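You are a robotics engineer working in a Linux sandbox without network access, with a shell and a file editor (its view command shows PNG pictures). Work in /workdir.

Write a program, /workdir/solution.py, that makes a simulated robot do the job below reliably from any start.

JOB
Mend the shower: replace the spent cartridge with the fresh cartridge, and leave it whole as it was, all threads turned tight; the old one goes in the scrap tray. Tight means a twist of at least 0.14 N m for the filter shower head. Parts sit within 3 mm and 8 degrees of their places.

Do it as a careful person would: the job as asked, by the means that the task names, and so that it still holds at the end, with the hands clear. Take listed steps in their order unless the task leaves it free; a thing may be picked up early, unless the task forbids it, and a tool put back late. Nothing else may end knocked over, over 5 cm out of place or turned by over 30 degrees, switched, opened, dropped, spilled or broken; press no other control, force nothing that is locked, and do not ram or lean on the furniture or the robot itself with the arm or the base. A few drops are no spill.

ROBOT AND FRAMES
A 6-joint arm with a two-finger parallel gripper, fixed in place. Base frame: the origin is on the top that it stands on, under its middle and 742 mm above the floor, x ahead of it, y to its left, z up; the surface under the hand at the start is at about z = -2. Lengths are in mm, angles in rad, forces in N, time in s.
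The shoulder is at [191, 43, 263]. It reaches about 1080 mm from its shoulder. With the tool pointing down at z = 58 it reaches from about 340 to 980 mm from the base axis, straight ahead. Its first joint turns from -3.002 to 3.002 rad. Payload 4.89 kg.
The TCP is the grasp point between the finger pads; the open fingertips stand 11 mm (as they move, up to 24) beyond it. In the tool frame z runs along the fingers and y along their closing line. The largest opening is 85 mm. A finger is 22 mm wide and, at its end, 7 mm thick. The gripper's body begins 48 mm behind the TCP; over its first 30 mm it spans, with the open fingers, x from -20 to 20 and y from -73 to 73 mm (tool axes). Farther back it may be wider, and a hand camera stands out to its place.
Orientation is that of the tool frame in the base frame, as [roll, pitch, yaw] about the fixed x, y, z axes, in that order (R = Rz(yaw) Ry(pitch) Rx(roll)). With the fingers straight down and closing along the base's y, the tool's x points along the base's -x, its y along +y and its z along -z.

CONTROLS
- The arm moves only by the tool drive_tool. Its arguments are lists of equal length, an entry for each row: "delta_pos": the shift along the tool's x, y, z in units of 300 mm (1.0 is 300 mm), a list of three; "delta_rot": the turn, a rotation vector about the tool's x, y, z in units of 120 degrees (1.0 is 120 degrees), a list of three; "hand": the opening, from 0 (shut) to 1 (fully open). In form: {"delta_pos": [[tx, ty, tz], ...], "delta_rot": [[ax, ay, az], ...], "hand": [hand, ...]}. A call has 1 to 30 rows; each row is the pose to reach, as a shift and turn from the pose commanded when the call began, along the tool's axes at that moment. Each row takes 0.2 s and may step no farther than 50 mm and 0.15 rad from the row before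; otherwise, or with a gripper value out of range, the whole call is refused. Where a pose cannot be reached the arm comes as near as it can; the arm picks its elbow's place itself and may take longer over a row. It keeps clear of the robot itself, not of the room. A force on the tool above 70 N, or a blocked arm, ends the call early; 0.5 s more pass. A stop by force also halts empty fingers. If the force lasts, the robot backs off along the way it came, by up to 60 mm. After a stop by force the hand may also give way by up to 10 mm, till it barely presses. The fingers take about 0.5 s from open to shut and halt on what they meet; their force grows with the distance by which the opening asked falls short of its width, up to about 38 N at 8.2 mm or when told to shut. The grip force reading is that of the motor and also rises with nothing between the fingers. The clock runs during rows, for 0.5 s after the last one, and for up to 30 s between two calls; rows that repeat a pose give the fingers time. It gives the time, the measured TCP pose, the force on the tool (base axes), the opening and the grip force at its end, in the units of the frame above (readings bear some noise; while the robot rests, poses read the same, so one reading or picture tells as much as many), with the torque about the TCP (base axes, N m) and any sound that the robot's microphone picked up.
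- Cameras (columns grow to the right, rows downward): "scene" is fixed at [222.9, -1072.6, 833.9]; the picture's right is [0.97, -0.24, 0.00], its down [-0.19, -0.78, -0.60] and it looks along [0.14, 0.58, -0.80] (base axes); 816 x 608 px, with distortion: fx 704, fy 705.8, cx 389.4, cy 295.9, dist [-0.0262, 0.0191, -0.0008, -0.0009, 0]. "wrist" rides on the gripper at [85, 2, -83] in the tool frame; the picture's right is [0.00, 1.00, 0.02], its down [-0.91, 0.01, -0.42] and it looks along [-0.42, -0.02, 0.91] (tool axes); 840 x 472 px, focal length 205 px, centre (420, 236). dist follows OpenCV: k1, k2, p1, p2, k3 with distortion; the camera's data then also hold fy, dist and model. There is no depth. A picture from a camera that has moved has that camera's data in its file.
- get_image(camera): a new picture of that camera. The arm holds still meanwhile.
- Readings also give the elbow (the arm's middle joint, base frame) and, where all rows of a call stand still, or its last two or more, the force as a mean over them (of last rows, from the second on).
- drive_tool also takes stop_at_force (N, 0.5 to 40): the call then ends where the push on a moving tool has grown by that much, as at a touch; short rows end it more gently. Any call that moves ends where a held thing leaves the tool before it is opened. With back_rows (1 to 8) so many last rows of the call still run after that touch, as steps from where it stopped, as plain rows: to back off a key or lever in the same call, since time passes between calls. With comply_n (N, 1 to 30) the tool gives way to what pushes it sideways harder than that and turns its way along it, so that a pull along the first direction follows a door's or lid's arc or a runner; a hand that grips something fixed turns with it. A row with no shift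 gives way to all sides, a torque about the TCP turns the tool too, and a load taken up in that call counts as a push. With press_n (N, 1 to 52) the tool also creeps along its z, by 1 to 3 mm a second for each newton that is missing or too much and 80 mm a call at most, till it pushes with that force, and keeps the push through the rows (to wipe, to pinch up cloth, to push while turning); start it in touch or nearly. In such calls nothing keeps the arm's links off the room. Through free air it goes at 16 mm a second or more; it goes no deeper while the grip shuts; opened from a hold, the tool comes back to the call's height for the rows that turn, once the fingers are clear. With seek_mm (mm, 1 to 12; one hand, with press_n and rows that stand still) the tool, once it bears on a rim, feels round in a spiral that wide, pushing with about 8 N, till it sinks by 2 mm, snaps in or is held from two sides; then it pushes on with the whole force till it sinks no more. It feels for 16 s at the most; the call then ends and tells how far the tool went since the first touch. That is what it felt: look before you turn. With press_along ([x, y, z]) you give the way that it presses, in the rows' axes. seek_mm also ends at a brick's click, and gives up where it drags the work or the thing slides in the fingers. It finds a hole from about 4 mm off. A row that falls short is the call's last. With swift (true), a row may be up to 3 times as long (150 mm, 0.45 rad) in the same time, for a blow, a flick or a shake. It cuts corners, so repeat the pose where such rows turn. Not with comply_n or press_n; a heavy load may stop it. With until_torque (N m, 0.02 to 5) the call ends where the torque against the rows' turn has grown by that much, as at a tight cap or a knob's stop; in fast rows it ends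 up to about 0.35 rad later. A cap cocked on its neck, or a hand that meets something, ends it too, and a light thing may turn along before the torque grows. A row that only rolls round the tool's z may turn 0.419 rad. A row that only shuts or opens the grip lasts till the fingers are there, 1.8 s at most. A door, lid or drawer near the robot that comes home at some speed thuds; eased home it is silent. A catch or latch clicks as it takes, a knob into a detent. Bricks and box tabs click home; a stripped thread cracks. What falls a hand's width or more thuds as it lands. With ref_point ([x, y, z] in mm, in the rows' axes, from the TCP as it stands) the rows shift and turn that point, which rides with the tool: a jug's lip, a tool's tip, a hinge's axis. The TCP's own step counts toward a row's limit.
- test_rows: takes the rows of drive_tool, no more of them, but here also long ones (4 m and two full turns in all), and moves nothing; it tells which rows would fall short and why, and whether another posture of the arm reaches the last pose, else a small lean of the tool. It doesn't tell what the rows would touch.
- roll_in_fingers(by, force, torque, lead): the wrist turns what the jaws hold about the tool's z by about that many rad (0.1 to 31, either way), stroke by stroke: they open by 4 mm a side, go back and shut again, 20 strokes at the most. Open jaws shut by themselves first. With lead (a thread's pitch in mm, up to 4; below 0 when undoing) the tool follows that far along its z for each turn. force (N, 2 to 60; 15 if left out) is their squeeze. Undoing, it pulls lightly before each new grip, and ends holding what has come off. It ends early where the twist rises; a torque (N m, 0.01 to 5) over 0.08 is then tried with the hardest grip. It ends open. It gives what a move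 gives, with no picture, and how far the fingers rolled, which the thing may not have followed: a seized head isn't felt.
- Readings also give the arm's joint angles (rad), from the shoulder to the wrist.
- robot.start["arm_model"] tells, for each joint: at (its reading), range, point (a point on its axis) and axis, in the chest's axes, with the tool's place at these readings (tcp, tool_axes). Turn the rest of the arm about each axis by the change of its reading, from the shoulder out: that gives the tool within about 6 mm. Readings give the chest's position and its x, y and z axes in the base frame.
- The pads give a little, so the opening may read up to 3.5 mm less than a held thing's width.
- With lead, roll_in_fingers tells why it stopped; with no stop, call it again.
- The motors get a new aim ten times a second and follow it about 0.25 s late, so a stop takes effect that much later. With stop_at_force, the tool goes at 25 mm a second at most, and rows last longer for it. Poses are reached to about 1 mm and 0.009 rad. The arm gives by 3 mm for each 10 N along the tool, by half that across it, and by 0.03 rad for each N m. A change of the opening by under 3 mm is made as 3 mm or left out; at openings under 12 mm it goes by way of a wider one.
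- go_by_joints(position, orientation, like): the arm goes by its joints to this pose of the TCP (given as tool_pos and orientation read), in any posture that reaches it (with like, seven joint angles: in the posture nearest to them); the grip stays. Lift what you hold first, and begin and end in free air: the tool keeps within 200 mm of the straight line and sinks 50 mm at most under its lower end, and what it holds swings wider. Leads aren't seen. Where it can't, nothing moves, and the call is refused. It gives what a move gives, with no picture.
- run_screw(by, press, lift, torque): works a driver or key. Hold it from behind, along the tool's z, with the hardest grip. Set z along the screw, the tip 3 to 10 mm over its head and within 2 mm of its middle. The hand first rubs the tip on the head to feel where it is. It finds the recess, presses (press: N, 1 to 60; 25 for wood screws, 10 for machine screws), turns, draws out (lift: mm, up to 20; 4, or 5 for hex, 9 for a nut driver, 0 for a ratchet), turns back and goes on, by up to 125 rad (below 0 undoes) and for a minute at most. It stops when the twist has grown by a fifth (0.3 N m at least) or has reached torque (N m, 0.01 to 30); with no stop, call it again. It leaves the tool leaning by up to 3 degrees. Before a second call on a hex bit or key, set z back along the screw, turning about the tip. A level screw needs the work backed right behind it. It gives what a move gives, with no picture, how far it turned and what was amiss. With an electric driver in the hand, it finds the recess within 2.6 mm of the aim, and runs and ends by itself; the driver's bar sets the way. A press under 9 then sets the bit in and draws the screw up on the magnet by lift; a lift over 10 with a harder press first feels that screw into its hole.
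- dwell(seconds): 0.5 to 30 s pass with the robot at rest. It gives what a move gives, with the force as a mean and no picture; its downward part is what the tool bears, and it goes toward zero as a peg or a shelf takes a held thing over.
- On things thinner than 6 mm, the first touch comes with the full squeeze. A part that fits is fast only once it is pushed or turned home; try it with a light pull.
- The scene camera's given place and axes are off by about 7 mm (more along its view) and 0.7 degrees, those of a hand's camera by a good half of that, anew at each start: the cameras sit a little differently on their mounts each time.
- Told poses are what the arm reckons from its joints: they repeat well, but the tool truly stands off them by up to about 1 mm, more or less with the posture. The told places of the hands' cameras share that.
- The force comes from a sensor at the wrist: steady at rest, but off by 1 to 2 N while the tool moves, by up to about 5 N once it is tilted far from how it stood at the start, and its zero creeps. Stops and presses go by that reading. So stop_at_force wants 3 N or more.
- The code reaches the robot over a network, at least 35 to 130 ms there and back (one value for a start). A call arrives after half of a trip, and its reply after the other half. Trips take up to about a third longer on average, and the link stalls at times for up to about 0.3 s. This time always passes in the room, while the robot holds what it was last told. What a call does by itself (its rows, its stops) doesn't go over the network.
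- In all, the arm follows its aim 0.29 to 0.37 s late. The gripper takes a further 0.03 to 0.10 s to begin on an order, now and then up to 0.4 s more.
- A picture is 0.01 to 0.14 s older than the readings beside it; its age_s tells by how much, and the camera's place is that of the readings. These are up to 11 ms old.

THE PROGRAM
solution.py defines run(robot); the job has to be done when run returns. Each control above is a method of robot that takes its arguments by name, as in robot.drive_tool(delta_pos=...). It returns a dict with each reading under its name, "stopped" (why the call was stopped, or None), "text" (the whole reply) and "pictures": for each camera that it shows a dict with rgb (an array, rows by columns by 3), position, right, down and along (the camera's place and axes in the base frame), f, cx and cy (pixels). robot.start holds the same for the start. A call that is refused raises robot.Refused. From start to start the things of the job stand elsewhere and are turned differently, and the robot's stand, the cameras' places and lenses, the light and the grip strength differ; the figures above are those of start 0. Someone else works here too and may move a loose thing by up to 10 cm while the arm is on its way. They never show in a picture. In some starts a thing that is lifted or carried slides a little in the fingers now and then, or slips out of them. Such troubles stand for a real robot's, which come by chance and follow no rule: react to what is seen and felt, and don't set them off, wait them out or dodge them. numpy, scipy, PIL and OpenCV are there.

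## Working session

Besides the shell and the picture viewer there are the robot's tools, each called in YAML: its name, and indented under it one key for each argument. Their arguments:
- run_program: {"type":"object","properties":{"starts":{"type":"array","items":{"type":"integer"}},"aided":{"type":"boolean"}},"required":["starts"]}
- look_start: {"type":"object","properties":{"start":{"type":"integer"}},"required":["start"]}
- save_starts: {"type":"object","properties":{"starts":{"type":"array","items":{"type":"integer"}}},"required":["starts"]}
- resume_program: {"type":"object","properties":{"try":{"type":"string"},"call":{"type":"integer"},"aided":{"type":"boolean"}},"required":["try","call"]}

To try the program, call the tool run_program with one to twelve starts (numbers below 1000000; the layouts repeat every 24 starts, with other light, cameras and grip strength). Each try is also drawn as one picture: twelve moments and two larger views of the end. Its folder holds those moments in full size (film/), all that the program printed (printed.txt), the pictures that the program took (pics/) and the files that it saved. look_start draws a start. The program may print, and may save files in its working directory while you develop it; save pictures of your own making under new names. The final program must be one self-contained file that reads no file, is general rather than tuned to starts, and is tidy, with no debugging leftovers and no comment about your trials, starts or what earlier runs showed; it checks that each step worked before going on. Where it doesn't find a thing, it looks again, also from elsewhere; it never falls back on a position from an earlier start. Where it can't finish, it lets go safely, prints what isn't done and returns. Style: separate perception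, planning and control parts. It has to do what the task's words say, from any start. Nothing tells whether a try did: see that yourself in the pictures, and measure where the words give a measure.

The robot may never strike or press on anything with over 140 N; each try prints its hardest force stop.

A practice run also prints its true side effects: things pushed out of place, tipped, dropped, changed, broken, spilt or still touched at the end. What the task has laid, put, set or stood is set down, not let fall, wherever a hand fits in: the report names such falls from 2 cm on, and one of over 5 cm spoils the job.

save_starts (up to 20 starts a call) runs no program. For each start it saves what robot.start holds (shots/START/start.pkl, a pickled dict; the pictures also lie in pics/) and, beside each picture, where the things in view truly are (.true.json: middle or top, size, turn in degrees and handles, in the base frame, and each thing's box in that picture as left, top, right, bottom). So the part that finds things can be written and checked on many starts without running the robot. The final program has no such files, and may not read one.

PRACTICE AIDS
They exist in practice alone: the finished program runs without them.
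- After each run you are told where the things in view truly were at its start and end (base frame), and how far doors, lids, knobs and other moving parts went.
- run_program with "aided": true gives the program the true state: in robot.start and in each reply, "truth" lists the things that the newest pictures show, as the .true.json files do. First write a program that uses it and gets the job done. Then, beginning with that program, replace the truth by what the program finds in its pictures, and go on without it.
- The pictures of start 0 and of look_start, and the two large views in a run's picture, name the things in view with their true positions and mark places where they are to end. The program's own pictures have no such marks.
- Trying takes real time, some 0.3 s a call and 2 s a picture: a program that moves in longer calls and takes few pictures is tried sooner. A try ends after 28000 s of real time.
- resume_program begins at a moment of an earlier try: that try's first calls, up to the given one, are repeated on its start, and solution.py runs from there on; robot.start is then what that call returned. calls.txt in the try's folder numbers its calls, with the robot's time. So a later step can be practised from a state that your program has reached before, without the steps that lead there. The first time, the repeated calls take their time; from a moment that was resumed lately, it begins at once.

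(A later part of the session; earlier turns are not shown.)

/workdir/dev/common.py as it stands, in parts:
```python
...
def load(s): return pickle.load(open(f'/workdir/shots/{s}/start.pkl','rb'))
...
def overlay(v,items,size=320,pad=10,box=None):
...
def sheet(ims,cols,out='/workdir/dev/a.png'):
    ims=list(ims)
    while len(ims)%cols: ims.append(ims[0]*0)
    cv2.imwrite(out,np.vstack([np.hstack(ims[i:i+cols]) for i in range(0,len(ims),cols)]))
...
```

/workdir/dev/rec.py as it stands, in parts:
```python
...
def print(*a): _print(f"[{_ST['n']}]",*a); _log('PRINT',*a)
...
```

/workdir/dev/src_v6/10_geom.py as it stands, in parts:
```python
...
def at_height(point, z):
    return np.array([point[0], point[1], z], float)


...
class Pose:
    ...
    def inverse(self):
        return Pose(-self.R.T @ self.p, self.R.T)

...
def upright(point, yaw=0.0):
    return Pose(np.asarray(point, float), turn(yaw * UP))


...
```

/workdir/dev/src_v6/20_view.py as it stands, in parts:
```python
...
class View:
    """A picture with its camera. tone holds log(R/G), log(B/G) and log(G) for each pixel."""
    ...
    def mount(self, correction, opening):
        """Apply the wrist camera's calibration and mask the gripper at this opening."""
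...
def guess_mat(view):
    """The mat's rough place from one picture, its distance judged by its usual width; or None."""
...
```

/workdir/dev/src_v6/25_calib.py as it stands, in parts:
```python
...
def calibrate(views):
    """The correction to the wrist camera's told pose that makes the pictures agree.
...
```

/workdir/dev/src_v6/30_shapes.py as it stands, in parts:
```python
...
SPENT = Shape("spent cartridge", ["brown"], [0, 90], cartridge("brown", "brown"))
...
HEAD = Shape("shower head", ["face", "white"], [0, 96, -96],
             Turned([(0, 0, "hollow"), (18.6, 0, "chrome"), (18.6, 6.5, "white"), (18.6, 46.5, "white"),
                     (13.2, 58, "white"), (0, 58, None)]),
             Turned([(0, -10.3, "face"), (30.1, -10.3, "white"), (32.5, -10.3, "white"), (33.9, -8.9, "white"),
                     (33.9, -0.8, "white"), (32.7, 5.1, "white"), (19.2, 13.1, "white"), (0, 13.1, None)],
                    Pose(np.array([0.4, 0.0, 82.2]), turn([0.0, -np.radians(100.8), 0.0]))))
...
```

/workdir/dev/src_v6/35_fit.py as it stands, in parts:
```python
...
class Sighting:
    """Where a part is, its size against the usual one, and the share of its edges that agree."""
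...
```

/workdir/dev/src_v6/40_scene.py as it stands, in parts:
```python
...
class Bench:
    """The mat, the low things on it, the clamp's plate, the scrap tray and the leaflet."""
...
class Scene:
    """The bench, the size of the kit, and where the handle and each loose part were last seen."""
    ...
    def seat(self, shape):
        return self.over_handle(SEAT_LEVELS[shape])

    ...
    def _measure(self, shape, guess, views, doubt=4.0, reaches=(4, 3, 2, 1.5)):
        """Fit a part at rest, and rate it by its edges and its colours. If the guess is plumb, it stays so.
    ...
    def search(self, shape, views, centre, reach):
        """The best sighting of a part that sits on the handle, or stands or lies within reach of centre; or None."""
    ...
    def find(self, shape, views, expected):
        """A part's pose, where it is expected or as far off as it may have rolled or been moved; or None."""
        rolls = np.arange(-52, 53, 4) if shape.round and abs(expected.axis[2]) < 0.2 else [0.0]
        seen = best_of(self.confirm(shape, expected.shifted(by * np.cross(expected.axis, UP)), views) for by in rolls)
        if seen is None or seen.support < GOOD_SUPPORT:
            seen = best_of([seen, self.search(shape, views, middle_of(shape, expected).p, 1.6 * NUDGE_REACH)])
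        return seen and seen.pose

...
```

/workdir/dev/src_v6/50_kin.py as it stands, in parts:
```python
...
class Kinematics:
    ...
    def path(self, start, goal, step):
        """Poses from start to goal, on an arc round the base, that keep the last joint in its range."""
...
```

View /workdir/runs/044_start6000/film.png

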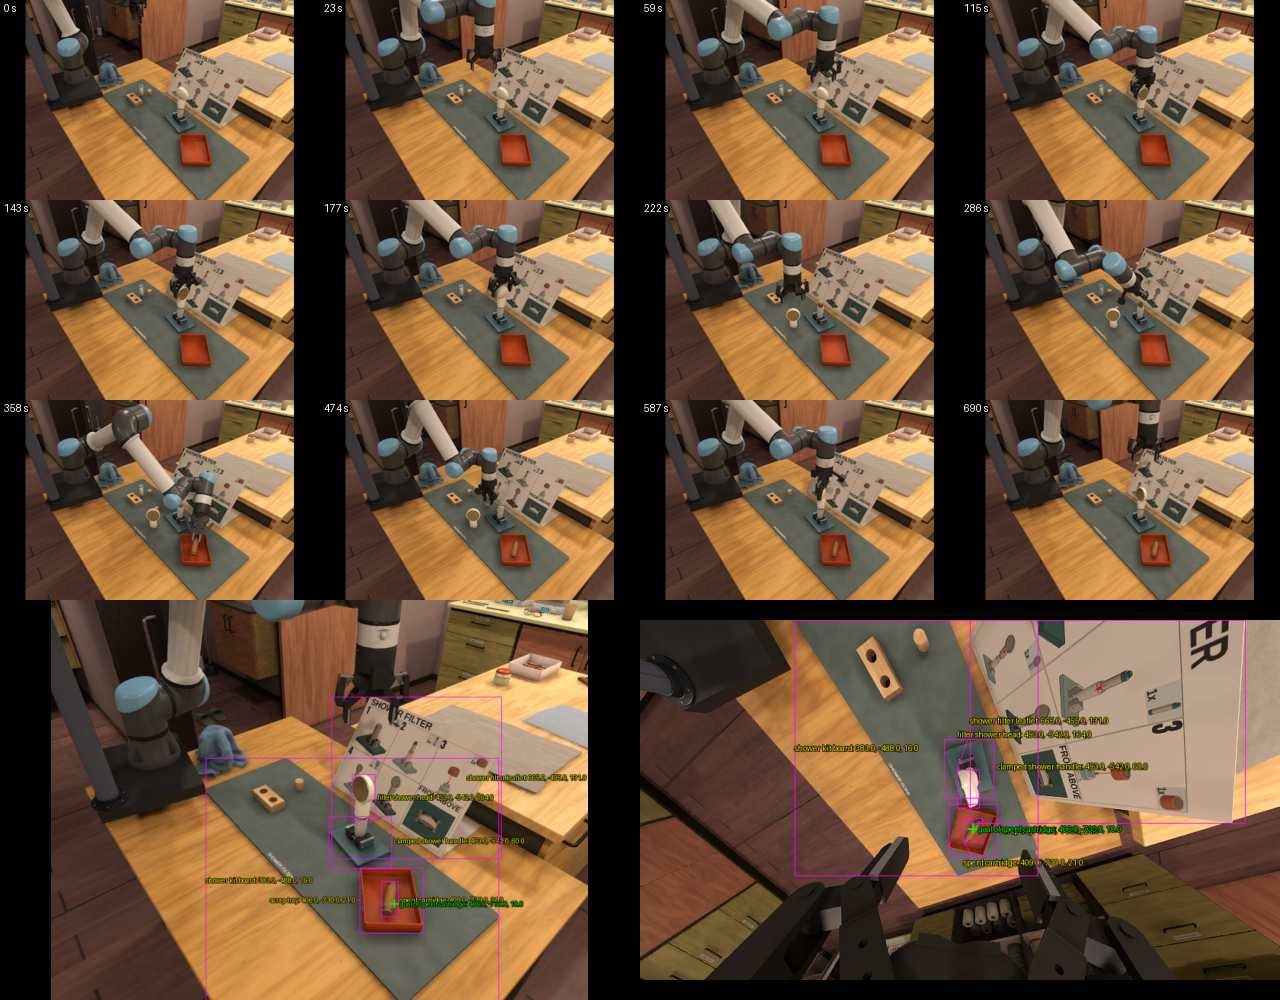

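View /workdir/runs/044_start6001/film.png

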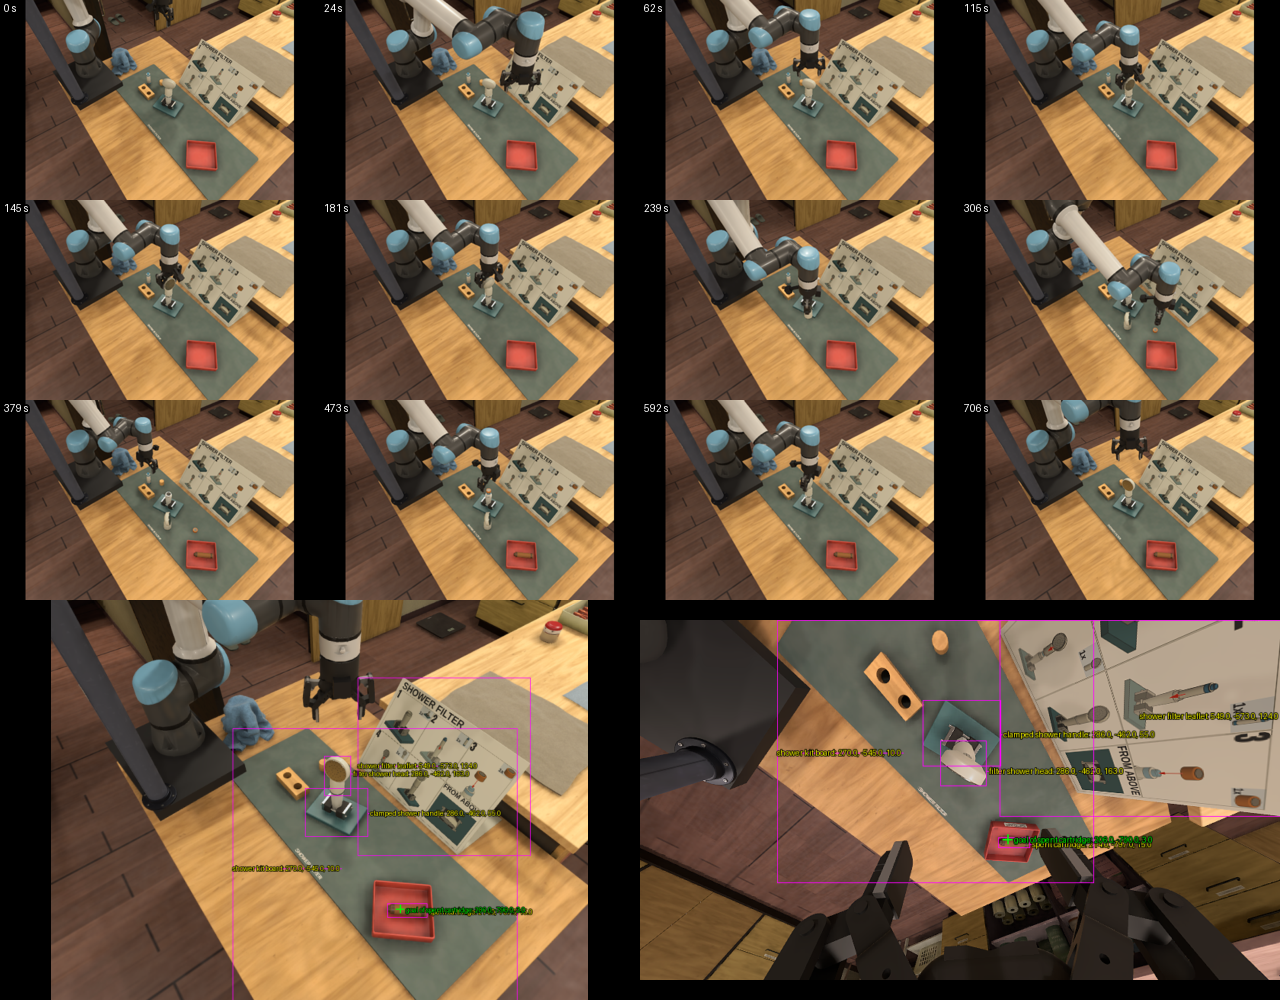

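View /workdir/runs/044_start6002/film.png

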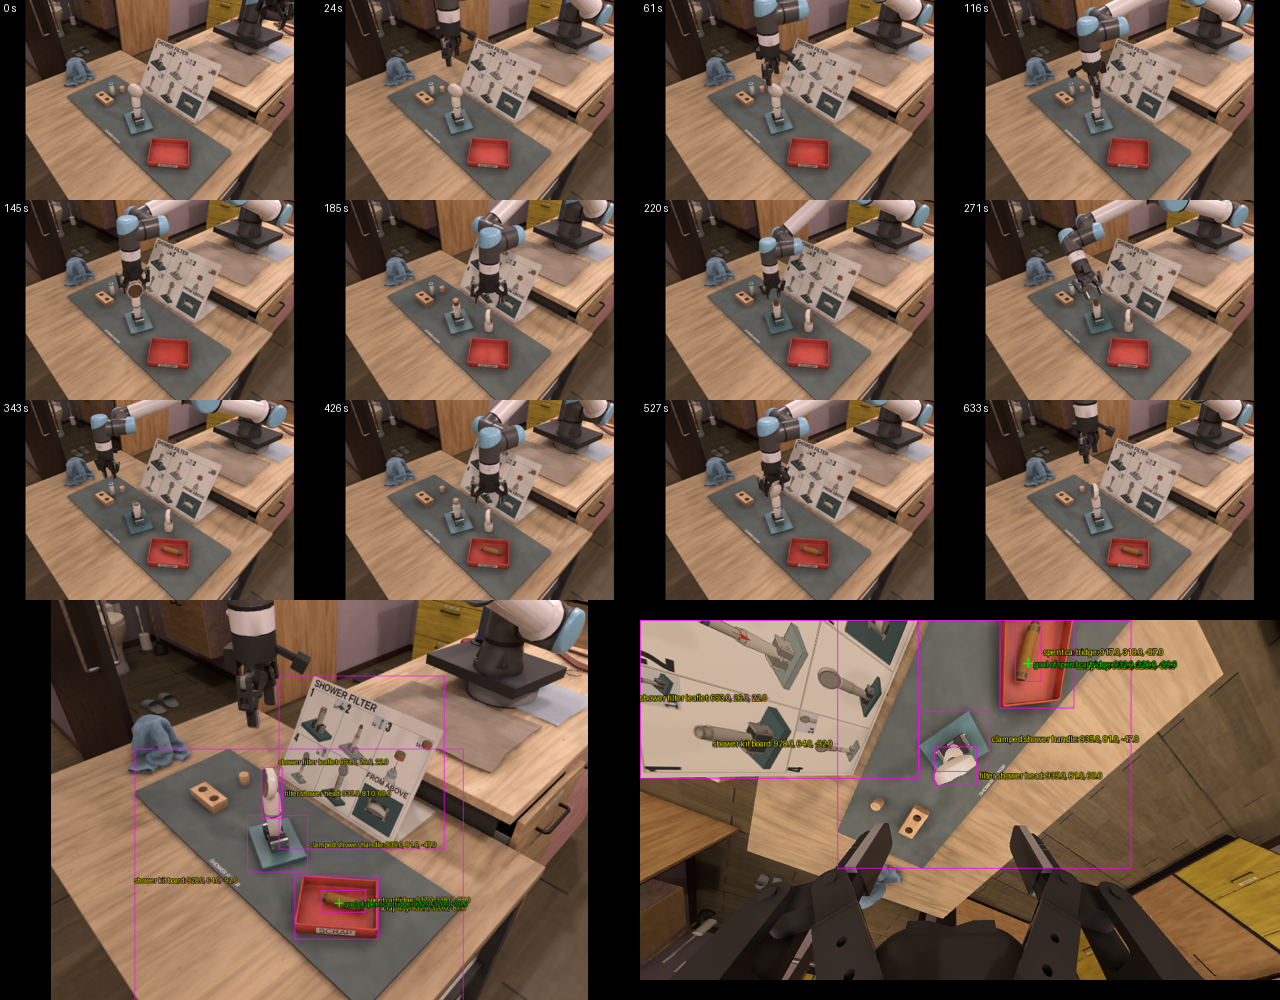

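```bash
cd /workdir && head -c 600 runs/044_start6002/calls.txt; echo; awk '{print}' runs/044_start6002/calls.txt | sed -n 120,200p | cut -c1-60 | tr '\n' ';'
```

```text
1 0.1 s get_image
2 5.0 s drive_tool
3 5.1 s get_image
4 10.2 s drive_tool
5 10.3 s get_image
6 13.8 s drive_tool
7 13.9 s get_image
8 18.8 s drive_tool
9 20.3 s drive_tool
10 20.4 s get_image
11 23.9 s drive_tool
12 24.0 s get_image
13 26.3 s drive_tool
14 26.4 s get_image
15 28.3 s drive_tool
16 28.4 s get_image
17 30.7 s drive_tool
18 30.8 s get_image
19 32.7 s drive_tool
20 32.8 s get_image
21 47.0 s drive_tool
22 47.0 s get_image
23 50.6 s drive_tool
24 50.8 s get_image
25 55.7 s drive_tool
26 57.2 s drive_tool
27 57.3 s get_image
28 60.8 s drive_tool
29 60.9 s get_image
30 93.0 s drive_t
120 253.9 s get_image;121 257.9 s drive_tool;122 257.9 s get_image;123 265.9 s drive_tool;124 267.4 s drive_tool;125 268.7 s drive_tool;126 268.8 s get_image;127 269.9 s drive_tool;128 271.4 s drive_tool;129 272.6 s drive_tool;130 274.3 s drive_tool;131 277.7 s drive_tool;132 277.8 s get_image;133 281.8 s drive_tool;134 281.9 s get_image;135 289.5 s drive_tool;136 291.2 s drive_tool;137 292.6 s drive_tool;138 292.6 s get_image;139 294.6 s drive_tool;140 296.1 s drive_tool;141 299.8 s drive_tool;142 305.3 s drive_tool;143 308.2 s drive_tool;144 308.2 s get_image;145 313.4 s drive_tool;146 316.4 s drive_tool;147 317.9 s drive_tool;148 319.6 s drive_tool;149 321.2 s drive_tool;150 324.5 s drive_tool;151 324.6 s get_image;152 328.7 s drive_tool;153 328.7 s get_image;154 334.1 s drive_tool;155 334.1 s get_image;156 338.2 s drive_tool;157 338.2 s get_image;158 341.1 s drive_tool;159 342.6 s drive_tool;160 343.9 s drive_tool;161 344.0 s get_image;162 346.2 s drive_tool;163 347.7 s drive_tool;164 349.1 s drive_tool;165 353.4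 s drive_tool;166 353.4 s get_image;167 356.3 s drive_tool;168 356.4 s get_image;169 358.5 s drive_tool;170 362.0 s drive_tool;171 365.3 s drive_tool;172 367.8 s drive_tool;173 369.2 s drive_tool;174 371.1 s drive_tool;175 372.6 s drive_tool;176 375.3 s drive_tool;177 375.4 s get_image;178 379.4 s drive_tool;179 379.4 s get_image;180 382.6 s drive_tool;181 382.7 s get_image;182 386.7 s drive_tool;183 386.8 s get_image;184 390.3 s drive_tool;185 391.8 s drive_tool;186 393.1 s drive_tool;187 393.2 s get_image;188 395.0 s drive_tool;189 396.7 s drive_tool;190 398.0 s drive_tool;191 401.7 s drive_tool;192 401.8 s get_image;193 404.3 s drive_tool;194 404.3 s get_image;195 406.2 s drive_tool;196 407.5 s drive_tool;197 408.8 s drive_tool;198 412.0 s drive_tool;199 413.5 s drive_tool;200 415.2 s drive_tool;
```

```bash
cd /workdir && ls runs/044_start6002/pics | grep png | tr '\n' ' '; echo; grep -n get_image runs/044_start6002/calls.txt | awk '{print NR":"$1"@"$2}' | sed 's/:[0-9]*:/:/' | tr '\n' ' '; echo; cat dev/common.py; cat src/35_fit.py
```

```text
000_scene.png 000_wrist.png 001_scene.png 003_wrist.png 006_wrist.png 008_wrist.png 012_wrist.png 015_wrist.png 017_wrist.png 019_wrist.png 022_wrist.png 024_wrist.png 027_wrist.png 029_wrist.png 033_wrist.png 036_wrist.png 039_wrist.png 041_wrist.png 046_wrist.png 090_wrist.png 099_wrist.png 102_wrist.png 104_wrist.png 106_wrist.png 111_wrist.png 118_wrist.png 126_wrist.png 128_wrist.png 131_wrist.png 133_wrist.png 138_wrist.png 144_wrist.png 147_wrist.png 151_wrist.png 158_wrist.png 160_wrist.png 165_wrist.png 172_wrist.png 180_wrist.png 182_wrist.png 184_wrist.png 186_wrist.png 191_wrist.png 196_wrist.png 198_wrist.png 208_wrist.png 210_wrist.png 213_wrist.png 215_wrist.png 219_wrist.png 224_wrist.png 227_wrist.png 236_wrist.png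 238_wrist.png 241_wrist.png 243_wrist.png 247_wrist.png 253_wrist.png 255_wrist.png 347_wrist.png 349_wrist.png 351_wrist.png 353_wrist.png 357_wrist.png 359_wrist.png 
1:1@0.1 2:3@5.1 3:5@10.3 4:7@13.9 5:10@20.4 6:12@24.0 7:14@26.4 8:16@28.4 9:18@30.8 10:20@32.8 11:22@47.0 12:24@50.8 13:27@57.3 14:29@60.9 15:31@93.0 16:33@97.1 17:37@105.8 18:73@163.1 19:81@180.6 20:83@184.6 21:85@187.7 22:87@191.8 23:91@198.2 24:97@208.3 25:104@224.1 26:106@228.2 27:108@231.3 28:110@235.4 29:114@245.3 30:120@253.9 31:122@257.9 32:126@268.8 33:132@277.8 34:134@281.9 35:138@292.6 36:144@308.2 37:151@324.6 38:153@328.7 39:155@334.1 40:157@338.2 41:161@344.0 42:166@353.4 43:168@356.4 44:177@375.4 45:179@379.4 46:181@382.7 47:183@386.8 48:187@393.2 49:192@401.8 50:194@404.3 51:203@419.4 52:205@423.5 53:207@426.6 54:209@430.6 55:213@439.8 56:218@449.8 57:220@452.7 58:307@602.8 59:309@606.9 60:311@611.5 61:313@616.0 62:316@623.4 63:318@627.9 
import pickle,json,numpy as np,cv2,glob,sys
np.set_printoptions(precision=2, suppress=True, linewidth=200)
def load(s): return pickle.load(open(f'/workdir/shots/{s}/start.pkl','rb'))
def truth(s):
    T={}
    for k in (s%24,s%24+24,s):
      for c in('scene','wrist'):
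        try:
            for t in json.load(open(f'/workdir/shots/{k}/pics/000_{c}.true.json'))['things']: T[t['name']]=t
        except FileNotFoundError: pass
    return T
def rec(run):
    from sol import View,Pose
    R=pickle.load(open(glob.glob(f'/workdir/runs/{run}/rec.pkl')[0],'rb')); V=[]
    for r in R:
        v=View(r['pic'],Pose(r['p'],r['R'])); v.tag=r['tag']; v.truth={t['name']:t for t in r['truth'] or []}; v.opening=r['opening']; V.append(v)
    return V
def png(f,corr):
    from sol import View
    d=json.load(open(f[:-4]+'.json')); d['rgb']=cv2.imread(f)[...,::-1].copy(); v=View(d); v.camera=v.told@corr; return v
def overlay(v,items,size=320,pad=10,box=None):
    pts=[v.project(s.pose.apply(s.scale*sh.edges(s.pose.inverse().apply(v.camera.p)/s.scale)[0])) for sh,s in items]
    a=np.vstack(pts) if box is None else np.array(box); c=(a.min(0)+a.max(0))/2; h=min(300,(a.max(0)-a.min(0)).max()/2+pad); k=size/(2*h)
    M=np.array([[k,0,size/2-k*c[0]],[0,k,size/2-k*c[1]]]); im=cv2.warpAffine(v.rgb[...,::-1],M,(size,size),flags=cv2.INTER_CUBIC)
    im=cv2.convertScaleAbs(im,alpha=min(2.5,235/max(1,np.percentile(im,99))))
    for P,col in zip(pts,[(255,0,255),(0,255,0),(0,255,255),(255,255,0)]):
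        for p,u in zip(P,v.unhidden(P)):
            if u and np.abs(p).max()<1e4: cv2.circle(im,tuple(np.round(M@[*p,1]).astype(int).tolist()),1,col,-1)
    return im
def sheet(ims,cols,out='/workdir/dev/a.png'):
    ims=list(ims)
    while len(ims)%cols: ims.append(ims[0]*0)
    cv2.imwrite(out,np.vstack([np.hstack(ims[i:i+cols]) for i in range(0,len(ims),cols)]))
def rec2(run,lo=0,hi=1e9):
    """views of a run recorded with the light rec.py, keyed by call number"""
    from sol import View,Pose
    d=glob.glob(f'/workdir/runs/{run}')[-1]; R=pickle.load(open(d+'/rec.pkl','rb')); st=pickle.load(open(d+'/state.pkl','rb'))
    files=sorted(glob.glob(d+'/pics/*.png'),key=lambda f:int(f.split('/')[-1].split('_')[0]))[2:]; V={}
    for r,f in zip(R,files):
        if not lo<=r['n']<=hi: continue
        pic=dict(r['pic']); pic['rgb']=cv2.imread(f)[...,::-1].copy()
        v=View(pic,Pose(r['p'],r['R'])); v.tag=r['tag']; v.truth={t['name']:t for t in r['truth'] or []}; v.opening=r['opening']; v.file=f; v.cam=r['cam']
        if st and r['cam']=='wrist': v.mount(Pose(*st['corr']),r['opening'])
        V[r['n']]=v
    return V
def world(run):
    """(planner, views) rebuilt from a run's survey"""
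    import sol,os,re
    from sol import Bench,Scene,Planner,Kinematics,calibrate,guess_mat,FRESH
    V=rec2(run,0,40); n=int(re.search(r'start(\d+)',run).group(1))
    sv=[v for v in V.values() if v.tag.endswith('survey/_pictures_from')][:12]
    rough=guess_mat([v for v in V.values() if '_find_mat' in v.tag][1])
    corr,pts=calibrate(sv); b=Bench([v.mount(corr,85) for v in sv],pts,rough); b=Bench(sv,pts,b.mat)
    s=Scene(b,sv[-4:]); pass
    s.parts[FRESH]=s.search(FRESH,sv[:4]+sv[-4:],b.mat.centre,b.mat.length/2).pose
    return Planner(Kinematics(load(n%24)),s),V
def cached(run):
    import os,sol
    f=f'/workdir/dev/cache/{run}.pkl'; os.makedirs('/workdir/dev/cache',exist_ok=True)
    if not os.path.exists(f):
        P,_=world(run); P.scene.parts={k.name:v for k,v in P.scene.parts.items()}; pickle.dump(P,open(f,'wb'))
    P=pickle.load(open(f,'rb')); S={s.name:s for s in (sol.HEAD,sol.FRESH)}; P.scene.parts={S[k]:v for k,v in P.scene.parts.items()}
    P.kinematics=sol.Kinematics(load(int(run.split('start')[1])%24)); return P
def scatter(x,y,cols,label,W=360,H=260):
    im=np.full((H,W,3),255,np.uint8); fx=lambda v:int(35+(v-x.min())/np.ptp(x)*(W-45)); fy=lambda v:int(H-20-(v-y.min())/np.ptp(y)*(H-35))
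    for t in np.linspace(0,1,6):
        a,b=x.min()+t*np.ptp(x),y.min()+t*np.ptp(y); cv2.line(im,(fx(a),0),(fx(a),H),(225,)*3); cv2.line(im,(0,fy(b)),(W,fy(b)),(225,)*3)
        cv2.putText(im,'%.3g'%a,(fx(a)-18,H-4),0,.33,0); cv2.putText(im,'%.3g'%b,(0,fy(b)),0,.33,0)
    for a,b,c in zip(x,y,cols): cv2.circle(im,(fx(a),fy(b)),2,[(0,170,0),(0,170,255),(0,0,255),(255,0,0)][int(c)],-1)
    cv2.putText(im,label,(40,10),0,.45,0); return im
def edge_offsets(view, pixels, normals, reach):
    """How far along each normal the nearest clear edge lies, and how clear it is."""
    steps = np.arange(-reach - 1, reach + 1.01, 0.25)
    colours = np.sqrt(sample(view.smooth, pixels[:, None] + normals[:, None] * steps[:, None]) + 4)
    slope = ndimage.gaussian_filter1d(colours, 2.0, axis=1, order=1, mode="nearest") * 4
    strength = np.linalg.norm(slope, axis=2)
    left, middle, right = strength[:, :-2], strength[:, 1:-1], strength[:, 2:]
    steps = steps[1:-1]
    merit = np.minimum(middle, 1.0) * np.exp(-(steps / reach) ** 2)
    merit *= (middle > left) & (middle >= right) & (np.abs(steps) <= reach)
    best = (np.arange(len(pixels)), merit.argmax(axis=1))
    between = 0.5 * (left[best] - right[best]) / np.minimum(left[best] - 2 * middle[best] + right[best], -1e-9)
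    clarity = np.clip((middle[best] - 0.15) / 0.45, 0, 1) * (merit[best] > 0)
    return steps[best[1]] + 0.25 * np.clip(between, -1, 1), clarity


def match_edges(shape, pose, scale, view, reach):
    """The shape's edge points in a picture: (points, found pixels, normals, clarity)."""
    points, tangents = shape.edges(pose.inverse().apply(view.camera.p) / scale)
    pixels = view.project(pose.apply(scale * points))
    seen = view.unhidden(pixels)
    points, tangents, pixels = points[seen], tangents[seen], pixels[seen]
    if len(points) < 8:
        return None
    normals = unit(view.project(pose.apply(scale * (points + 0.1 * tangents))) - pixels)[:, ::-1] * [1, -1]
    offsets, clarity = edge_offsets(view, pixels, normals, reach)
    return points, pixels + normals * offsets[:, None], normals, clarity


@dataclass(frozen=True)
class Sighting:
    """Where a part is, its size against the usual one, and the share of its edges that agree."""
    pose: Pose
    scale: float
    support: float = 0.0


def best_of(sightings):
    return max(filter(None, sightings), key=lambda seen: seen.support, default=None)


def fit_edges(shape, guess, views, slack, frame=None, reaches=(4, 3, 2, 1.5)):
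    """Move a shape till its edges lie on those in the pictures.

    slack gives the doubt in the guess: shifts along and turns about the axes of frame, and scale.
    """
    frame = frame or upright(guess.pose.p)
    slack = np.asarray(slack, float)
    free = slack > 0
    in_frame = frame.inverse() @ guess.pose

    def placed(x):
        change = np.zeros(7)
        change[free] = x * slack[free]
        return frame @ Pose(change[:3], turn(change[3:6])) @ in_frame, guess.scale + change[6]

    def misses(x, matches):
        pose, scale = placed(x)
        return np.concatenate([np.sum((view.project(pose.apply(scale * points)) - found) * normals, axis=1)
                               for view, (points, found, normals, _) in matches])

    x = np.zeros(free.sum())
    for reach in reaches:
        matches = [(view, match_edges(shape, *placed(x), view, reach)) for view in views]
        matches = [(view, match) for view, match in matches if match is not None]
        if not matches:
            return replace(guess, support=0.0)
        clarity = np.concatenate([match[3] for _, match in matches])
        for _ in range(4):
            miss = misses(x, matches)
            slopes = np.column_stack([misses(x + 0.01 * e, matches) - miss for e in np.eye(len(x))]) / 0.01
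            weighted = slopes.T * clarity / (1 + (miss / (0.35 * reach)) ** 2) ** 2
            x = x - np.linalg.solve(weighted @ slopes + np.eye(len(x)), weighted @ miss + x)
    support = np.mean((clarity > 0.1) & (np.abs(misses(x, matches)) < 0.8))
    return Sighting(*placed(x), float(support))


def likely_places(views, masks, cells, size, count=60):
    """The cells, well apart, at which the masks of all views show a thing of about this size."""
    votes = 0.0
    for view, mask in zip(views, masks):
        span = size * view.focal[0] / (view.camera.p[2] - np.median(cells[:, 2]))
        window = np.ones((int(1.6 * span),) * 2, np.uint8)
        spots = cv2.morphologyEx(cv2.GaussianBlur(mask, (0, 0), span / 5), cv2.MORPH_TOPHAT, window)
        votes = votes + np.sqrt(np.clip(sample(spots, view.project(cells)), 0, None))
    places = []
    while not places or (len(places) < count and votes.max() > 0.3 * len(views)):
        places.append(cells[votes.argmax()])
        votes[np.linalg.norm(cells - places[-1], axis=1) < size + 10] = 0
    return np.array(places)


def guess_poses(shape, scale, views, masks, seeds, ground, plumb, count=10):
    """Poses in which a shape covers its colours and is not surrounded by them, by a random search round seeds.

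    A place holds x and y of the shape's middle and the gap between the shape and the ground.
    """
    rng = np.random.default_rng(0)
    chosen = np.r_[0, rng.permutation(len(shape.skin))[:160]]
    middle = scale * shape.height / 2 * UP
    skin, normals, colours = scale * shape.skin[chosen] - middle, shape.normals[chosen], shape.colours[chosen]

    def middles(places, rotations):
        lowest = np.einsum("nij,nj->ni", rotations, skin[np.argmin(rotations[:, 2] @ skin.T, axis=1)])
        return places + (ground(places + lowest) - lowest) * UP

    def agreement(places, rotations):
        total, places = -0.004 * np.minimum(places[:, 2], 20), middles(places, rotations)
        on, off = (places[:, None] + (skin + gap * normals) @ rotations.transpose(0, 2, 1) for gap in (0.0, 4.0))
        for view, marked in zip(views, masks):
            facing = np.einsum("ni,nij->nj", unit(view.camera.p - places), rotations) @ normals.T
            front, rim = (facing > 0.1) * np.isin(colours, shape.marks), np.exp(-(facing / 0.3) ** 2)
            pixels = view.project(on)
            inside = sum(sample(mask, pixels) * (colours == colour) for colour, mask in marked.items())
            outside = sample(marked[shape.marks[-1]], view.project(off))
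            total += (np.sum(inside * front, axis=1) / (front.sum(axis=1) + 1)
                      - np.sum(outside * rim, axis=1) / (rim.sum(axis=1) + 1)) / len(views)
        return total

    def fittest(places, rotations, brood, kept):
        """The best of each brood of poses, in order of merit."""
        scores = [agreement(places[i:i + 500], rotations[i:i + 500]) for i in range(0, len(places), 500)]
        scores = np.concatenate(scores).reshape(-1, brood)
        best = (np.argsort(-scores)[:, :kept] + brood * np.arange(len(scores))[:, None]).ravel()
        best = best[np.argsort(-scores.ravel()[best])]
        rivals = np.tril(cdist(places[best], places[best]) < shape.height / 2 + 10, -1).sum(axis=1)
        best = best[np.argsort(0.1 * np.log1p(rivals) - scores.ravel()[best])]
        return places[best], rotations[best]

    breadth = 60 if plumb else 200
    places = np.repeat(seeds, 3 * breadth, axis=0)
    angles = rng.uniform(0, 2 * np.pi, (len(places), 3))
    if plumb:
        angles[:, 1] = rng.choice(shape.rests[np.abs(np.sin(shape.rests)) < 0.1], len(places))
    rotations = Rotation.from_euler("zyz", angles).as_matrix()
    places = (places - np.einsum("nij,nj->ni", rotations, 0.8 * rng.choice(skin, len(places)))) * [1, 1, 0]
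    places, rotations = fittest(places, rotations, 3 * breadth, breadth // 8)
    freedom = np.array([8, 8, 0, 0, 0, 0.8] if plumb else [8, 8, 5, 0.4, 0.4, 0.8])
    for spread, kept in zip(np.geomspace(1.0, 0.12, 18), np.geomspace(breadth, breadth // 4, 18).astype(int)):
        places, rotations = (np.repeat(values[:kept], 24, axis=0) for values in (places, rotations))
        jolts = rng.normal(0, spread * freedom, (len(places), 6)) * (np.arange(len(places))[:, None] % 24 / 23)
        places = np.maximum(places + jolts[:, :3], [-np.inf, -np.inf, 0.0])
        places, rotations = fittest(places, rotations @ turn(jolts[:, 3:]), 24, 1)
    probes = np.array([0 * middle, 2 * middle, middle + [30.0 * (not shape.round), 0.0, 0.0]])
    poses = []
    for place, rotation in zip(middles(places, rotations), rotations):
        pose = Pose(place, rotation) @ upright(-middle)
        if all(np.abs(pose.apply(probes) - other.apply(probes)).max() > 5 for other in poses):
            poses.append(pose)
    return poses[:count] + [pose @ shape.reversal(scale) for pose in poses[:3] if not (plumb and shape.round)]
```

```bash
cd /workdir && sed -n '/^class Scene/,$p' src/40_scene.py
```

```text
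class Scene:
    """The bench, the size of the kit, and where the handle and each loose part were last seen."""

    def __init__(self, bench, head_views):
        self.bench = bench
        self.scale = 1.0
        head = self._find_mounted_head(head_views)
        self.scale = head.scale
        self.handle = at_height(head.pose.p, bench.level)
        self.parts = {HEAD: head.pose}

    def _find_mounted_head(self, views):
        """The head over the middle of the plate, at any yaw and size; the likeliest guesses are fitted first."""
        ground = at_height(self.bench.plate.centre, self.bench.level + 2)
        guesses = [Sighting(upright(ground + scale * SEAT_LEVELS[HEAD] * UP, yaw), scale)
                   for scale in (0.98, 1.04) for yaw in np.radians(np.arange(0, 360, 15))]
        guesses.sort(key=lambda guess: -sum(self.likeness(view, HEAD, guess) for view in views))
        head = None
        for tried, guess in enumerate(guesses):
            head = best_of([head, fit_edges(HEAD, guess, views, [3, 3, 4, 0, 0, 0.2, 0.03], reaches=(7, 5, 3, 2, 1.5))])
            if tried > 6 and head.support > 0.8:
                break
        if head.support < 0.55:
            raise Trouble("the head is not seen on the handle")
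        return head

    def find_handle(self, views):
        """Measure the handle anew in the middle of the plate; what sits on it goes along."""
        if HEAD in self.parts and self.on_handle(self.parts[HEAD]):
            self.parts[HEAD] = self._find_mounted_head(views).pose
            self.handle = at_height(self.parts[HEAD].p, self.bench.level)
            return
        guess = Sighting(upright(at_height(self.bench.plate.centre, self.bench.level)), self.scale)
        seen = fit_edges(HANDLE, guess, views, [3, 3, 1.5, 0, 0, 0, 0], reaches=(6, 4, 3, 2, 1.5))
        if seen.support < 0.4:
            raise Trouble("the handle is not seen in the clamp")
        seated = [shape for shape, pose in self.parts.items() if self.on_handle(pose)]
        self.handle = at_height(seen.pose.p, self.bench.level)
        self.parts.update({shape: self.seat(shape) for shape in seated})

    def handle_has_moved(self, views):
        """Whether the handle's edges are missing from where they were last seen."""
        guess = Sighting(upright(self.handle), self.scale)
        return fit_edges(HANDLE, guess, views, [1, 1, 1, 0, 0, 0, 0], reaches=(2.5, 2, 1.5)).support < 0.55

    def stack_has_changed(self, views):
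        """Whether the topmost part on the handle, or else the bare handle, is missing from its last place."""
        for shape in (CAP, FRESH):
            if shape in self.parts and self.on_handle(self.parts[shape]):
                seen = self.confirm(shape, self.parts[shape], views, doubt=2.0)
                return seen is None or apart(seen.pose.p, self.handle) > 2.0
        return self.handle_has_moved(views)

    def over_handle(self, level, yaw=0.0):
        return upright(self.handle + self.scale * level * UP, yaw)

    def seat(self, shape):
        return self.over_handle(SEAT_LEVELS[shape])

    def on_handle(self, pose):
        return apart(pose.p, self.handle) < 6 and pose.tilt < 0.3 and pose.p[2] > self.bench.level + 30

    def in_tray(self, shape):
        return self.bench.tray.depth_of(self.skin(shape, self.parts[shape])).min() > -2

    def skin(self, shape, pose):
        return pose.apply(self.scale * shape.skin[::5])

    def likeness(self, view, shape, seen):
        """How well the colours in a picture fit a sighting of the shape, and end where it ends."""
        eye = seen.pose.inverse().apply(view.camera.p) / seen.scale

        def share(points, colour):
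            pixels = view.project(seen.pose.apply(seen.scale * points))
            pixels = pixels[view.unhidden(pixels)] if len(pixels) else pixels
            return sample(self.bench.marked(view, colour), pixels).mean() if len(pixels) > 3 else 0.5

        *lesser, main = (share(shape.front(eye, colour), colour) for colour in shape.marks)
        return main * (0.4 + 0.6 * np.prod(lesser)) - 0.6 * share(shape.halo(eye), shape.marks[-1])

    def _measure(self, shape, guess, views, doubt=4.0, reaches=(4, 3, 2, 1.5)):
        """Fit a part at rest, and rate it by its edges and its colours. If the guess is plumb, it stays so.

        A cartridge's foot does not count where the handle or a stand may hide it.
        """
        if shape in (FRESH, SPENT) and self.on_handle(guess):
            shape = shape.sunk_by((self.over_handle(MOUTH_LEVEL + 2).p[2] - guess.p[2]) / self.scale)
        elif shape is FRESH and guess.tilt < 0.01 and self.bench.room(guess.p[None])[0] < shape.width:
            shape = shape.sunk_by(CLUTTER_LEVEL)
        askew = abs(guess.axis[2]) < 0.9999
        slack = doubt * np.array([1, 1, 0.4 + 0.6 * askew, 0.04 * askew, 0.04 * askew, 0.05 * (not shape.round), 0])
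        frame = guess @ upright(shape.height / 2 * UP)
        seen = fit_edges(shape, Sighting(guess, self.scale), views, slack, frame, reaches)
        colours = np.mean([self.likeness(view, shape, seen) for view in views])
        return replace(seen, support=(seen.support + 0.5 * max(colours, 0)) * (colours > 0.15 or seen.support > 0.75))

    def confirm(self, shape, guess, views, doubt=4.0):
        """The sighting of a part at or close to a guessed pose, or None."""
        seen = self._measure(shape, guess, views, doubt)
        return seen if seen.support > FAIR_SUPPORT else None

    def mask_head(self, view):
        """The view without the head, which hides other things and mirrors their colours."""
        if HEAD in self.parts:
            view.hide(self.skin(HEAD, self.parts[HEAD]))
        return view

    def _unexplained(self, view, shape):
        """Masks of a shape's colours, without the handle and the other parts."""
        loose = [(other, pose) for other, pose in self.parts.items() if other is not shape and not self.on_handle(pose)]
        known = np.any([view.cover(self.skin(*thing)) for thing in [(HANDLE, upright(self.handle))] + loose], axis=0)
        return {colour: self.bench.marked(view, colour) * ~known for colour in shape.marks}

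    def search(self, shape, views, centre, reach):
        """The best sighting of a part that sits on the handle, or stands or lies within reach of centre; or None."""
        bench = self.bench
        spots = bench.ground(level_grid(centre, reach, 6.0).reshape(-1, 3))
        spots = spots[(bench.mat.depth_of(spots) > -250) & (bench.leaflet.inverse().apply(spots)[:, 1] < 45)]
        cells = [spots + z * UP for z in np.arange(5, shape.height + 30, 6)]
        if shape is not HEAD:
            views = [self.mask_head(view) for view in views]
        masks = [self._unexplained(view, shape) for view in views]
        seeds = likely_places(views, [mask[shape.marks[-1]] for mask in masks], np.vstack(cells), shape.width)
        guesses = guess_poses(shape, self.scale, views, masks, seeds, bench.ground, plumb=True)
        standing = best_of(self._measure(shape, pose, views) for pose in guesses + self._seats(shape))
        if standing.support > SURE_SUPPORT:
            return standing
        guesses = guess_poses(shape, self.scale, views, masks, seeds, bench.ground, plumb=False)
        lying = self._polish(shape, guesses, views)
        if abs(lying.pose.axis[2]) > 0.99:
            righting = turn_onto(lying.pose.axis, np.sign(lying.pose.axis[2]) * UP)
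            lying = self._measure(shape, lying.pose.turned(righting, middle_of(shape, lying.pose).p), views)
        seen = lying if lying.support > standing.support + 0.1 else standing
        return seen if seen.support > GOOD_SUPPORT else None

    def _seats(self, shape):
        if shape.round:
            return [self.seat(shape)]
        return [self.over_handle(SEAT_LEVELS[shape] + 6, yaw) for yaw in np.arange(0, 2 * np.pi, 0.26)]

    def _polish(self, shape, guesses, views):
        """The best fit from the guesses, and from random jolts to the best so far."""
        reaches = (6, 4, 3, 2, 1.5)
        best = best_of(self._measure(shape, pose, views, reaches=reaches) for pose in guesses)
        for jolt in np.random.default_rng(0).normal(0, [3, 3, 4, 0.12, 0.12, 0.12], (30, 6)):
            pose = best.pose.turned(turn(jolt[3:]), middle_of(shape, best.pose).p).shifted(jolt[:3])
            best = best_of([best, self._measure(shape, pose, views, reaches=reaches)])
        return best

    def find(self, shape, views, expected):
        """A part's pose, where it is expected or as far off as it may have rolled or been moved; or None."""
        rolls = np.arange(-52, 53, 4) if shape.round and abs(expected.axis[2]) < 0.2 else [0.0]
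        seen = best_of(self.confirm(shape, expected.shifted(by * np.cross(expected.axis, UP)), views) for by in rolls)
        if seen is None or seen.support < GOOD_SUPPORT:
            seen = best_of([seen, self.search(shape, views, middle_of(shape, expected).p, 1.6 * NUDGE_REACH)])
        return seen and seen.pose

    def in_hand(self, shape, hold, view):
        """How a part sits in the fingers now, if it sat at hold before: it may have slid down or swung."""
        part = view.tool @ hold
        closing = view.tool.R[:, 1]
        frame = Pose(view.tool.apply(12 * UP), turn(rotvec_of(
            np.column_stack([np.cross(closing, part.axis), closing, part.axis]))))
        kept = fit_edges(shape, Sighting(part, self.scale), [view],
                         [0.5, 0.3, 0.5, 0.005, 0.005, 0.05 * (not shape.round), 0.01], frame, (2, 1.5))
        slack = [0.3, 0.3, 4, 0.005 if shape.round else 0.03, 0.15, 0.05 * (not shape.round), 0.005]

        def best_slip(slides, swings):
            guesses = (part.shifted(-slide * part.axis).turned(turn(swing * closing), frame.p)
                       for slide, swing in product(slides, swings))
            return best_of(fit_edges(shape, Sighting(guess, self.scale), [view], slack, frame, (5, 3, 2, 1.5))
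                           for guess in guesses)

        slid = best_slip(np.arange(0, min(24, shape.height), 4), [0.0] if shape is CAP else 0.07 * np.arange(-2, 3))
        if max(kept.support, slid.support) < 0.66:
            swung = best_slip([-3.0, 3.0, 9.0], 0.1 * np.arange(-12, 13))
            slid = swung if swung.support > slid.support + 0.08 else slid
        if slid.support > np.clip(0.55, kept.support + 0.08, kept.support + 0.2):
            return view.tool.inverse() @ slid.pose
        return hold
```

```bash
cd /workdir/dev && cat > t6002.py <<'E'
from common import *; from sol import *
import os
d='/workdir/runs/044_start6002/pics/'
F=sorted(glob.glob(d+'*_wrist.png'))[1:]
I=upright(np.zeros(3))
def raw(f):
    dd=json.load(open(f[:-4]+'.json')); dd['rgb']=cv2.imread(f)[...,::-1].copy(); return dd
st=raw(d+'000_wrist.png'); print({k:v for k,v in st.items() if k!='rgb'})
E
python t6002.py; sed -n '/^class View/,/^def /p' ../src/20_view.py
```

```text
{'position': [337.8, 302.3, 410.5], 'right': [-0.0506, 0.9978, 0.0415], 'down': [0.8853, 0.0256, 0.4644], 'along': [0.4624, 0.0602, -0.8846], 'f': 213.7, 'cx': 420.0, 'cy': 236.0, 'age_s': 0.126}
class View:
    """A picture with its camera. tone holds log(R/G), log(B/G) and log(G) for each pixel."""

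    def __init__(self, picture, tool=None):
        self.rgb = np.asarray(picture["rgb"])
        axes = np.column_stack([picture["right"], picture["down"], picture["along"]])
        self.told = Pose(np.array(picture["position"], float), turn(rotvec_of(axes)))
        self.camera = self.told
        self.tool = tool
        self.focal = np.array([picture["f"], picture.get("fy", picture["f"])], float)
        self.centre = np.array([picture["cx"], picture["cy"]], float) - 0.5
        self.radial = np.asarray(picture.get("dist", [0.0, 0.0]), float)[:2]
        self.smooth = cv2.GaussianBlur(self.rgb.astype(np.float32), (0, 0), 0.7)
        self.hidden = np.zeros(self.rgb.shape[:2], np.uint8)
        self.marks = {}
        log = np.log(self.smooth + 8)
        self.tone = np.dstack([log[..., 0] - log[..., 1], log[..., 2] - log[..., 1], log[..., 1]])

    def _bulge(self, xy):
        r2 = np.sum(xy * xy, axis=-1, keepdims=True)
        return 1 + self.radial[0] * r2 + self.radial[1] * r2 * r2

    def project(self, points):
        local = (np.asarray(points, float) - self.camera.p) @ self.camera.R
        xy = local[..., :2] / np.maximum(local[..., 2:], 1e-3)
        return xy * self._bulge(xy) * self.focal + self.centre

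    def local_rays(self, pixels):
        seen = (np.asarray(pixels, float) - self.centre) / self.focal
        xy = seen
        for _ in range(4):
            xy = seen / self._bulge(xy)
        return unit(np.concatenate([xy, np.ones_like(xy[..., :1])], axis=-1))

    def rays(self, pixels):
        return self.local_rays(pixels) @ self.camera.R.T

    def on_level(self, pixels, z):
        rays = self.rays(pixels)
        return self.camera.p + rays * (z - self.camera.p[2]) / np.minimum(rays[..., 2:], -1e-3)

    def shows(self, pixels, margin=2):
        size = np.array(self.rgb.shape[1::-1])
        return np.all((pixels >= margin) & (pixels <= size - 1 - margin), axis=-1)

    def unhidden(self, pixels):
        """Which pixels lie in the picture and are not masked."""
        return self.shows(pixels) & (sample(self.hidden, pixels) == 0)

    def mount(self, correction, opening):
        """Apply the wrist camera's calibration and mask the gripper at this opening."""
        self.camera = self.told @ correction
        self.hidden[:] = 0
        tip, inner = finger_reach(opening), opening / 2
        for side in (-1, 1):
            pad = [(x, y, z) for x in (-12, 12) for y in (inner - 0.5, inner + 13) for z in (tip, tip - 40)]
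            links = [(x, y, z) for x in (-20, 20) for y, z in
                     ((inner, tip - 38), (inner + 26, tip - 38), (80, -55), (80, -90), (0, -90), (0, -48))]
            for corners in (pad, links):
                self.hide(self.tool.apply(np.array(corners) * [1, side, 1]))
        return self

    def cover(self, points):
        """The pixels that the points span."""
        hull = cv2.convexHull(np.clip(self.project(points), -1e4, 1e4).astype(np.int32))
        return cv2.fillConvexPoly(np.zeros_like(self.hidden), hull, 1) > 0

    def hide(self, points):
        self.hidden[self.cover(points)] = 255
        self.marks.clear()

    def colour(self, name, mat_tone):
        """How much each pixel looks like a colour of the palette, from 0 to 1."""
        low, high = np.moveaxis(np.float32(PALETTE[name]), -1, 0)
        tone = (self.tone - mat_tone.astype(np.float32))[:, :, None]
        outside = np.maximum(np.maximum(low - tone, tone - high), 0) / np.float32([0.05, 0.05, 0.2])
        mask = np.exp(-np.sum(outside ** 2, axis=-1).min(axis=-1)) * (self.hidden == 0)
        mask[[0, -1]] = mask[:, [0, -1]] = 0
        return mask


def sample(image, pixels):
```

save_starts:
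  starts: [6002,6001]

```text
shots/6002: start.pkl, pics/000_scene.true.json, pics/000_wrist.true.json
shots/6001: start.pkl, pics/000_scene.true.json, pics/000_wrist.true.json
```

```bash
cd /workdir/dev && cat >> common.py <<'E'
def replay(run):
    """(scene, get(n,opening)) rebuilt from a plain run's pictures; needs save_starts of that start"""
    import re
    from sol import View,Pose,Rotation,Bench,Scene,calibrate,guess_mat
    n=int(re.search(r'start(\d+)',run).group(1)); st=load(n); d=f'/workdir/runs/{run}/pics/'
    tool0=Pose(np.array(st['tool_pos'],float),Rotation.from_euler('xyz',st['orientation']).as_matrix())
    cam=tool0.inverse()@View(st['pictures']['wrist']).told
    def raw(f):
        dd=json.load(open(f[:-4]+'.json')); dd['rgb']=cv2.imread(f)[...,::-1].copy(); v=View(dd); v.tool=v.told@cam.inverse(); return v
    F=sorted(glob.glob(d+'*_wrist.png'),key=lambda f:int(f.split('/')[-1].split('_')[0]))[1:]
    rough=guess_mat(raw(F[0])); sv=[raw(f) for f in F[1:13]]
    corr,pts=calibrate(sv); b=Bench([v.mount(corr,85) for v in sv],pts,rough); b=Bench(sv,pts,b.mat)
    return Scene(b,sv[-4:]),lambda k,o=85:raw(d+'%03d_wrist.png'%k).mount(corr,o)
E
cat > t6002.py <<'E'
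from common import *; from sol import *
s,get=replay('044_start6002'); del s.parts[HEAD]; ims=[]
s.parts[SPENT]=s.seat(SPENT); print(s.scale,s.parts[SPENT].p)
for a,b,h in ((131,133,138),(144,147,151),(158,160,165)):
    V=[get(a),get(b)]; p=s.find(SPENT,V,s.parts[SPENT]); s.parts[SPENT]=p; s.handle=at_height(p.p,s.bench.level)
    v=get(h,22.4*s.scale+20); m=s._measure(SPENT,p,[v]); print(p.p,p.tilt,s._measure(SPENT,p,V).support,'hover',m.pose.p,m.support,np.degrees(v.tool.tilt),(m.pose.p-p.p)@v.camera.R)
    ims+= [overlay(V[0],[(SPENT,Sighting(p,s.scale))],260),overlay(v,[(SPENT,Sighting(p,s.scale))],260),overlay(v,[(SPENT,m)],260)]
sheet(ims,3)
E
python t6002.py
```

```text
1.0339770892794173 [935.94  79.79 -53.8 ]
[936.28  79.91 -55.08] 0.0 1.1669548771022693 hover [936.56  82.85 -55.65] 1.103822410037305 133.7188848413451 [0.34 0.27 2.98]
[936.58  79.62 -55.09] 0.0 1.0513821639420535 hover [935.62  82.57 -54.94] 1.0237077967996928 133.71958819718196 [0.79 0.99 2.83]
[936.33  79.85 -54.87] 0.0 1.0478412533638268 hover [936.28  79.39 -55.77] 1.3449749751679572 142.93179037281658 [ 0.32 -0.13  0.95]
```

```bash
cd /workdir && python - <<'E'
import sys; sys.path.insert(0,'dev'); from ed import *
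import inspect; print(inspect.getsource(sub))
E
ls runs/044_start6001/pics | grep png | sed 's/_wrist.png//' | tr '\n' ' '; echo; grep get_image runs/044_start6001/calls.txt | awk '{print NR":"$2}' | tr '\n' ' '
```

```text
def sub(f,a,b,n=1):
    f='/workdir/'+f; s=open(f).read(); assert a in s,(f,a); open(f,'w').write(s.replace(a,b,n))

000_scene.png 000 001_scene.png 003 006 008 012 015 017 019 022 024 027 029 033 036 039 041 045 156 163 165 167 169 174 179 189 192 194 196 201 211 214 222 224 228 230 234 240 242 252 254 256 258 262 268 270 277 280 282 284 287 294 297 396 398 401 403 407 409 
1:0.1 2:4.3 3:9.5 4:13.3 5:20.0 6:23.8 7:26.4 8:28.6 9:31.3 10:33.3 11:47.3 12:51.2 13:58.0 14:61.7 15:92.1 16:96.3 17:102.4 18:239.4 19:254.5 20:258.7 21:261.9 22:266.1 23:272.6 24:281.8 25:301.4 26:305.6 27:309.2 28:313.4 29:323.1 30:343.9 31:348.3 32:367.1 33:371.4 34:379.0 35:383.2 36:390.9 37:400.6 38:403.9 39:423.6 40:427.8 41:431.5 42:435.8 43:443.9 44:452.9 45:455.7 46:469.2 47:473.4 48:476.9 49:481.1 50:485.3 51:498.3 52:501.5 53:672.1 54:676.4 55:683.9 56:688.5 57:696.2 58:700.8 
```

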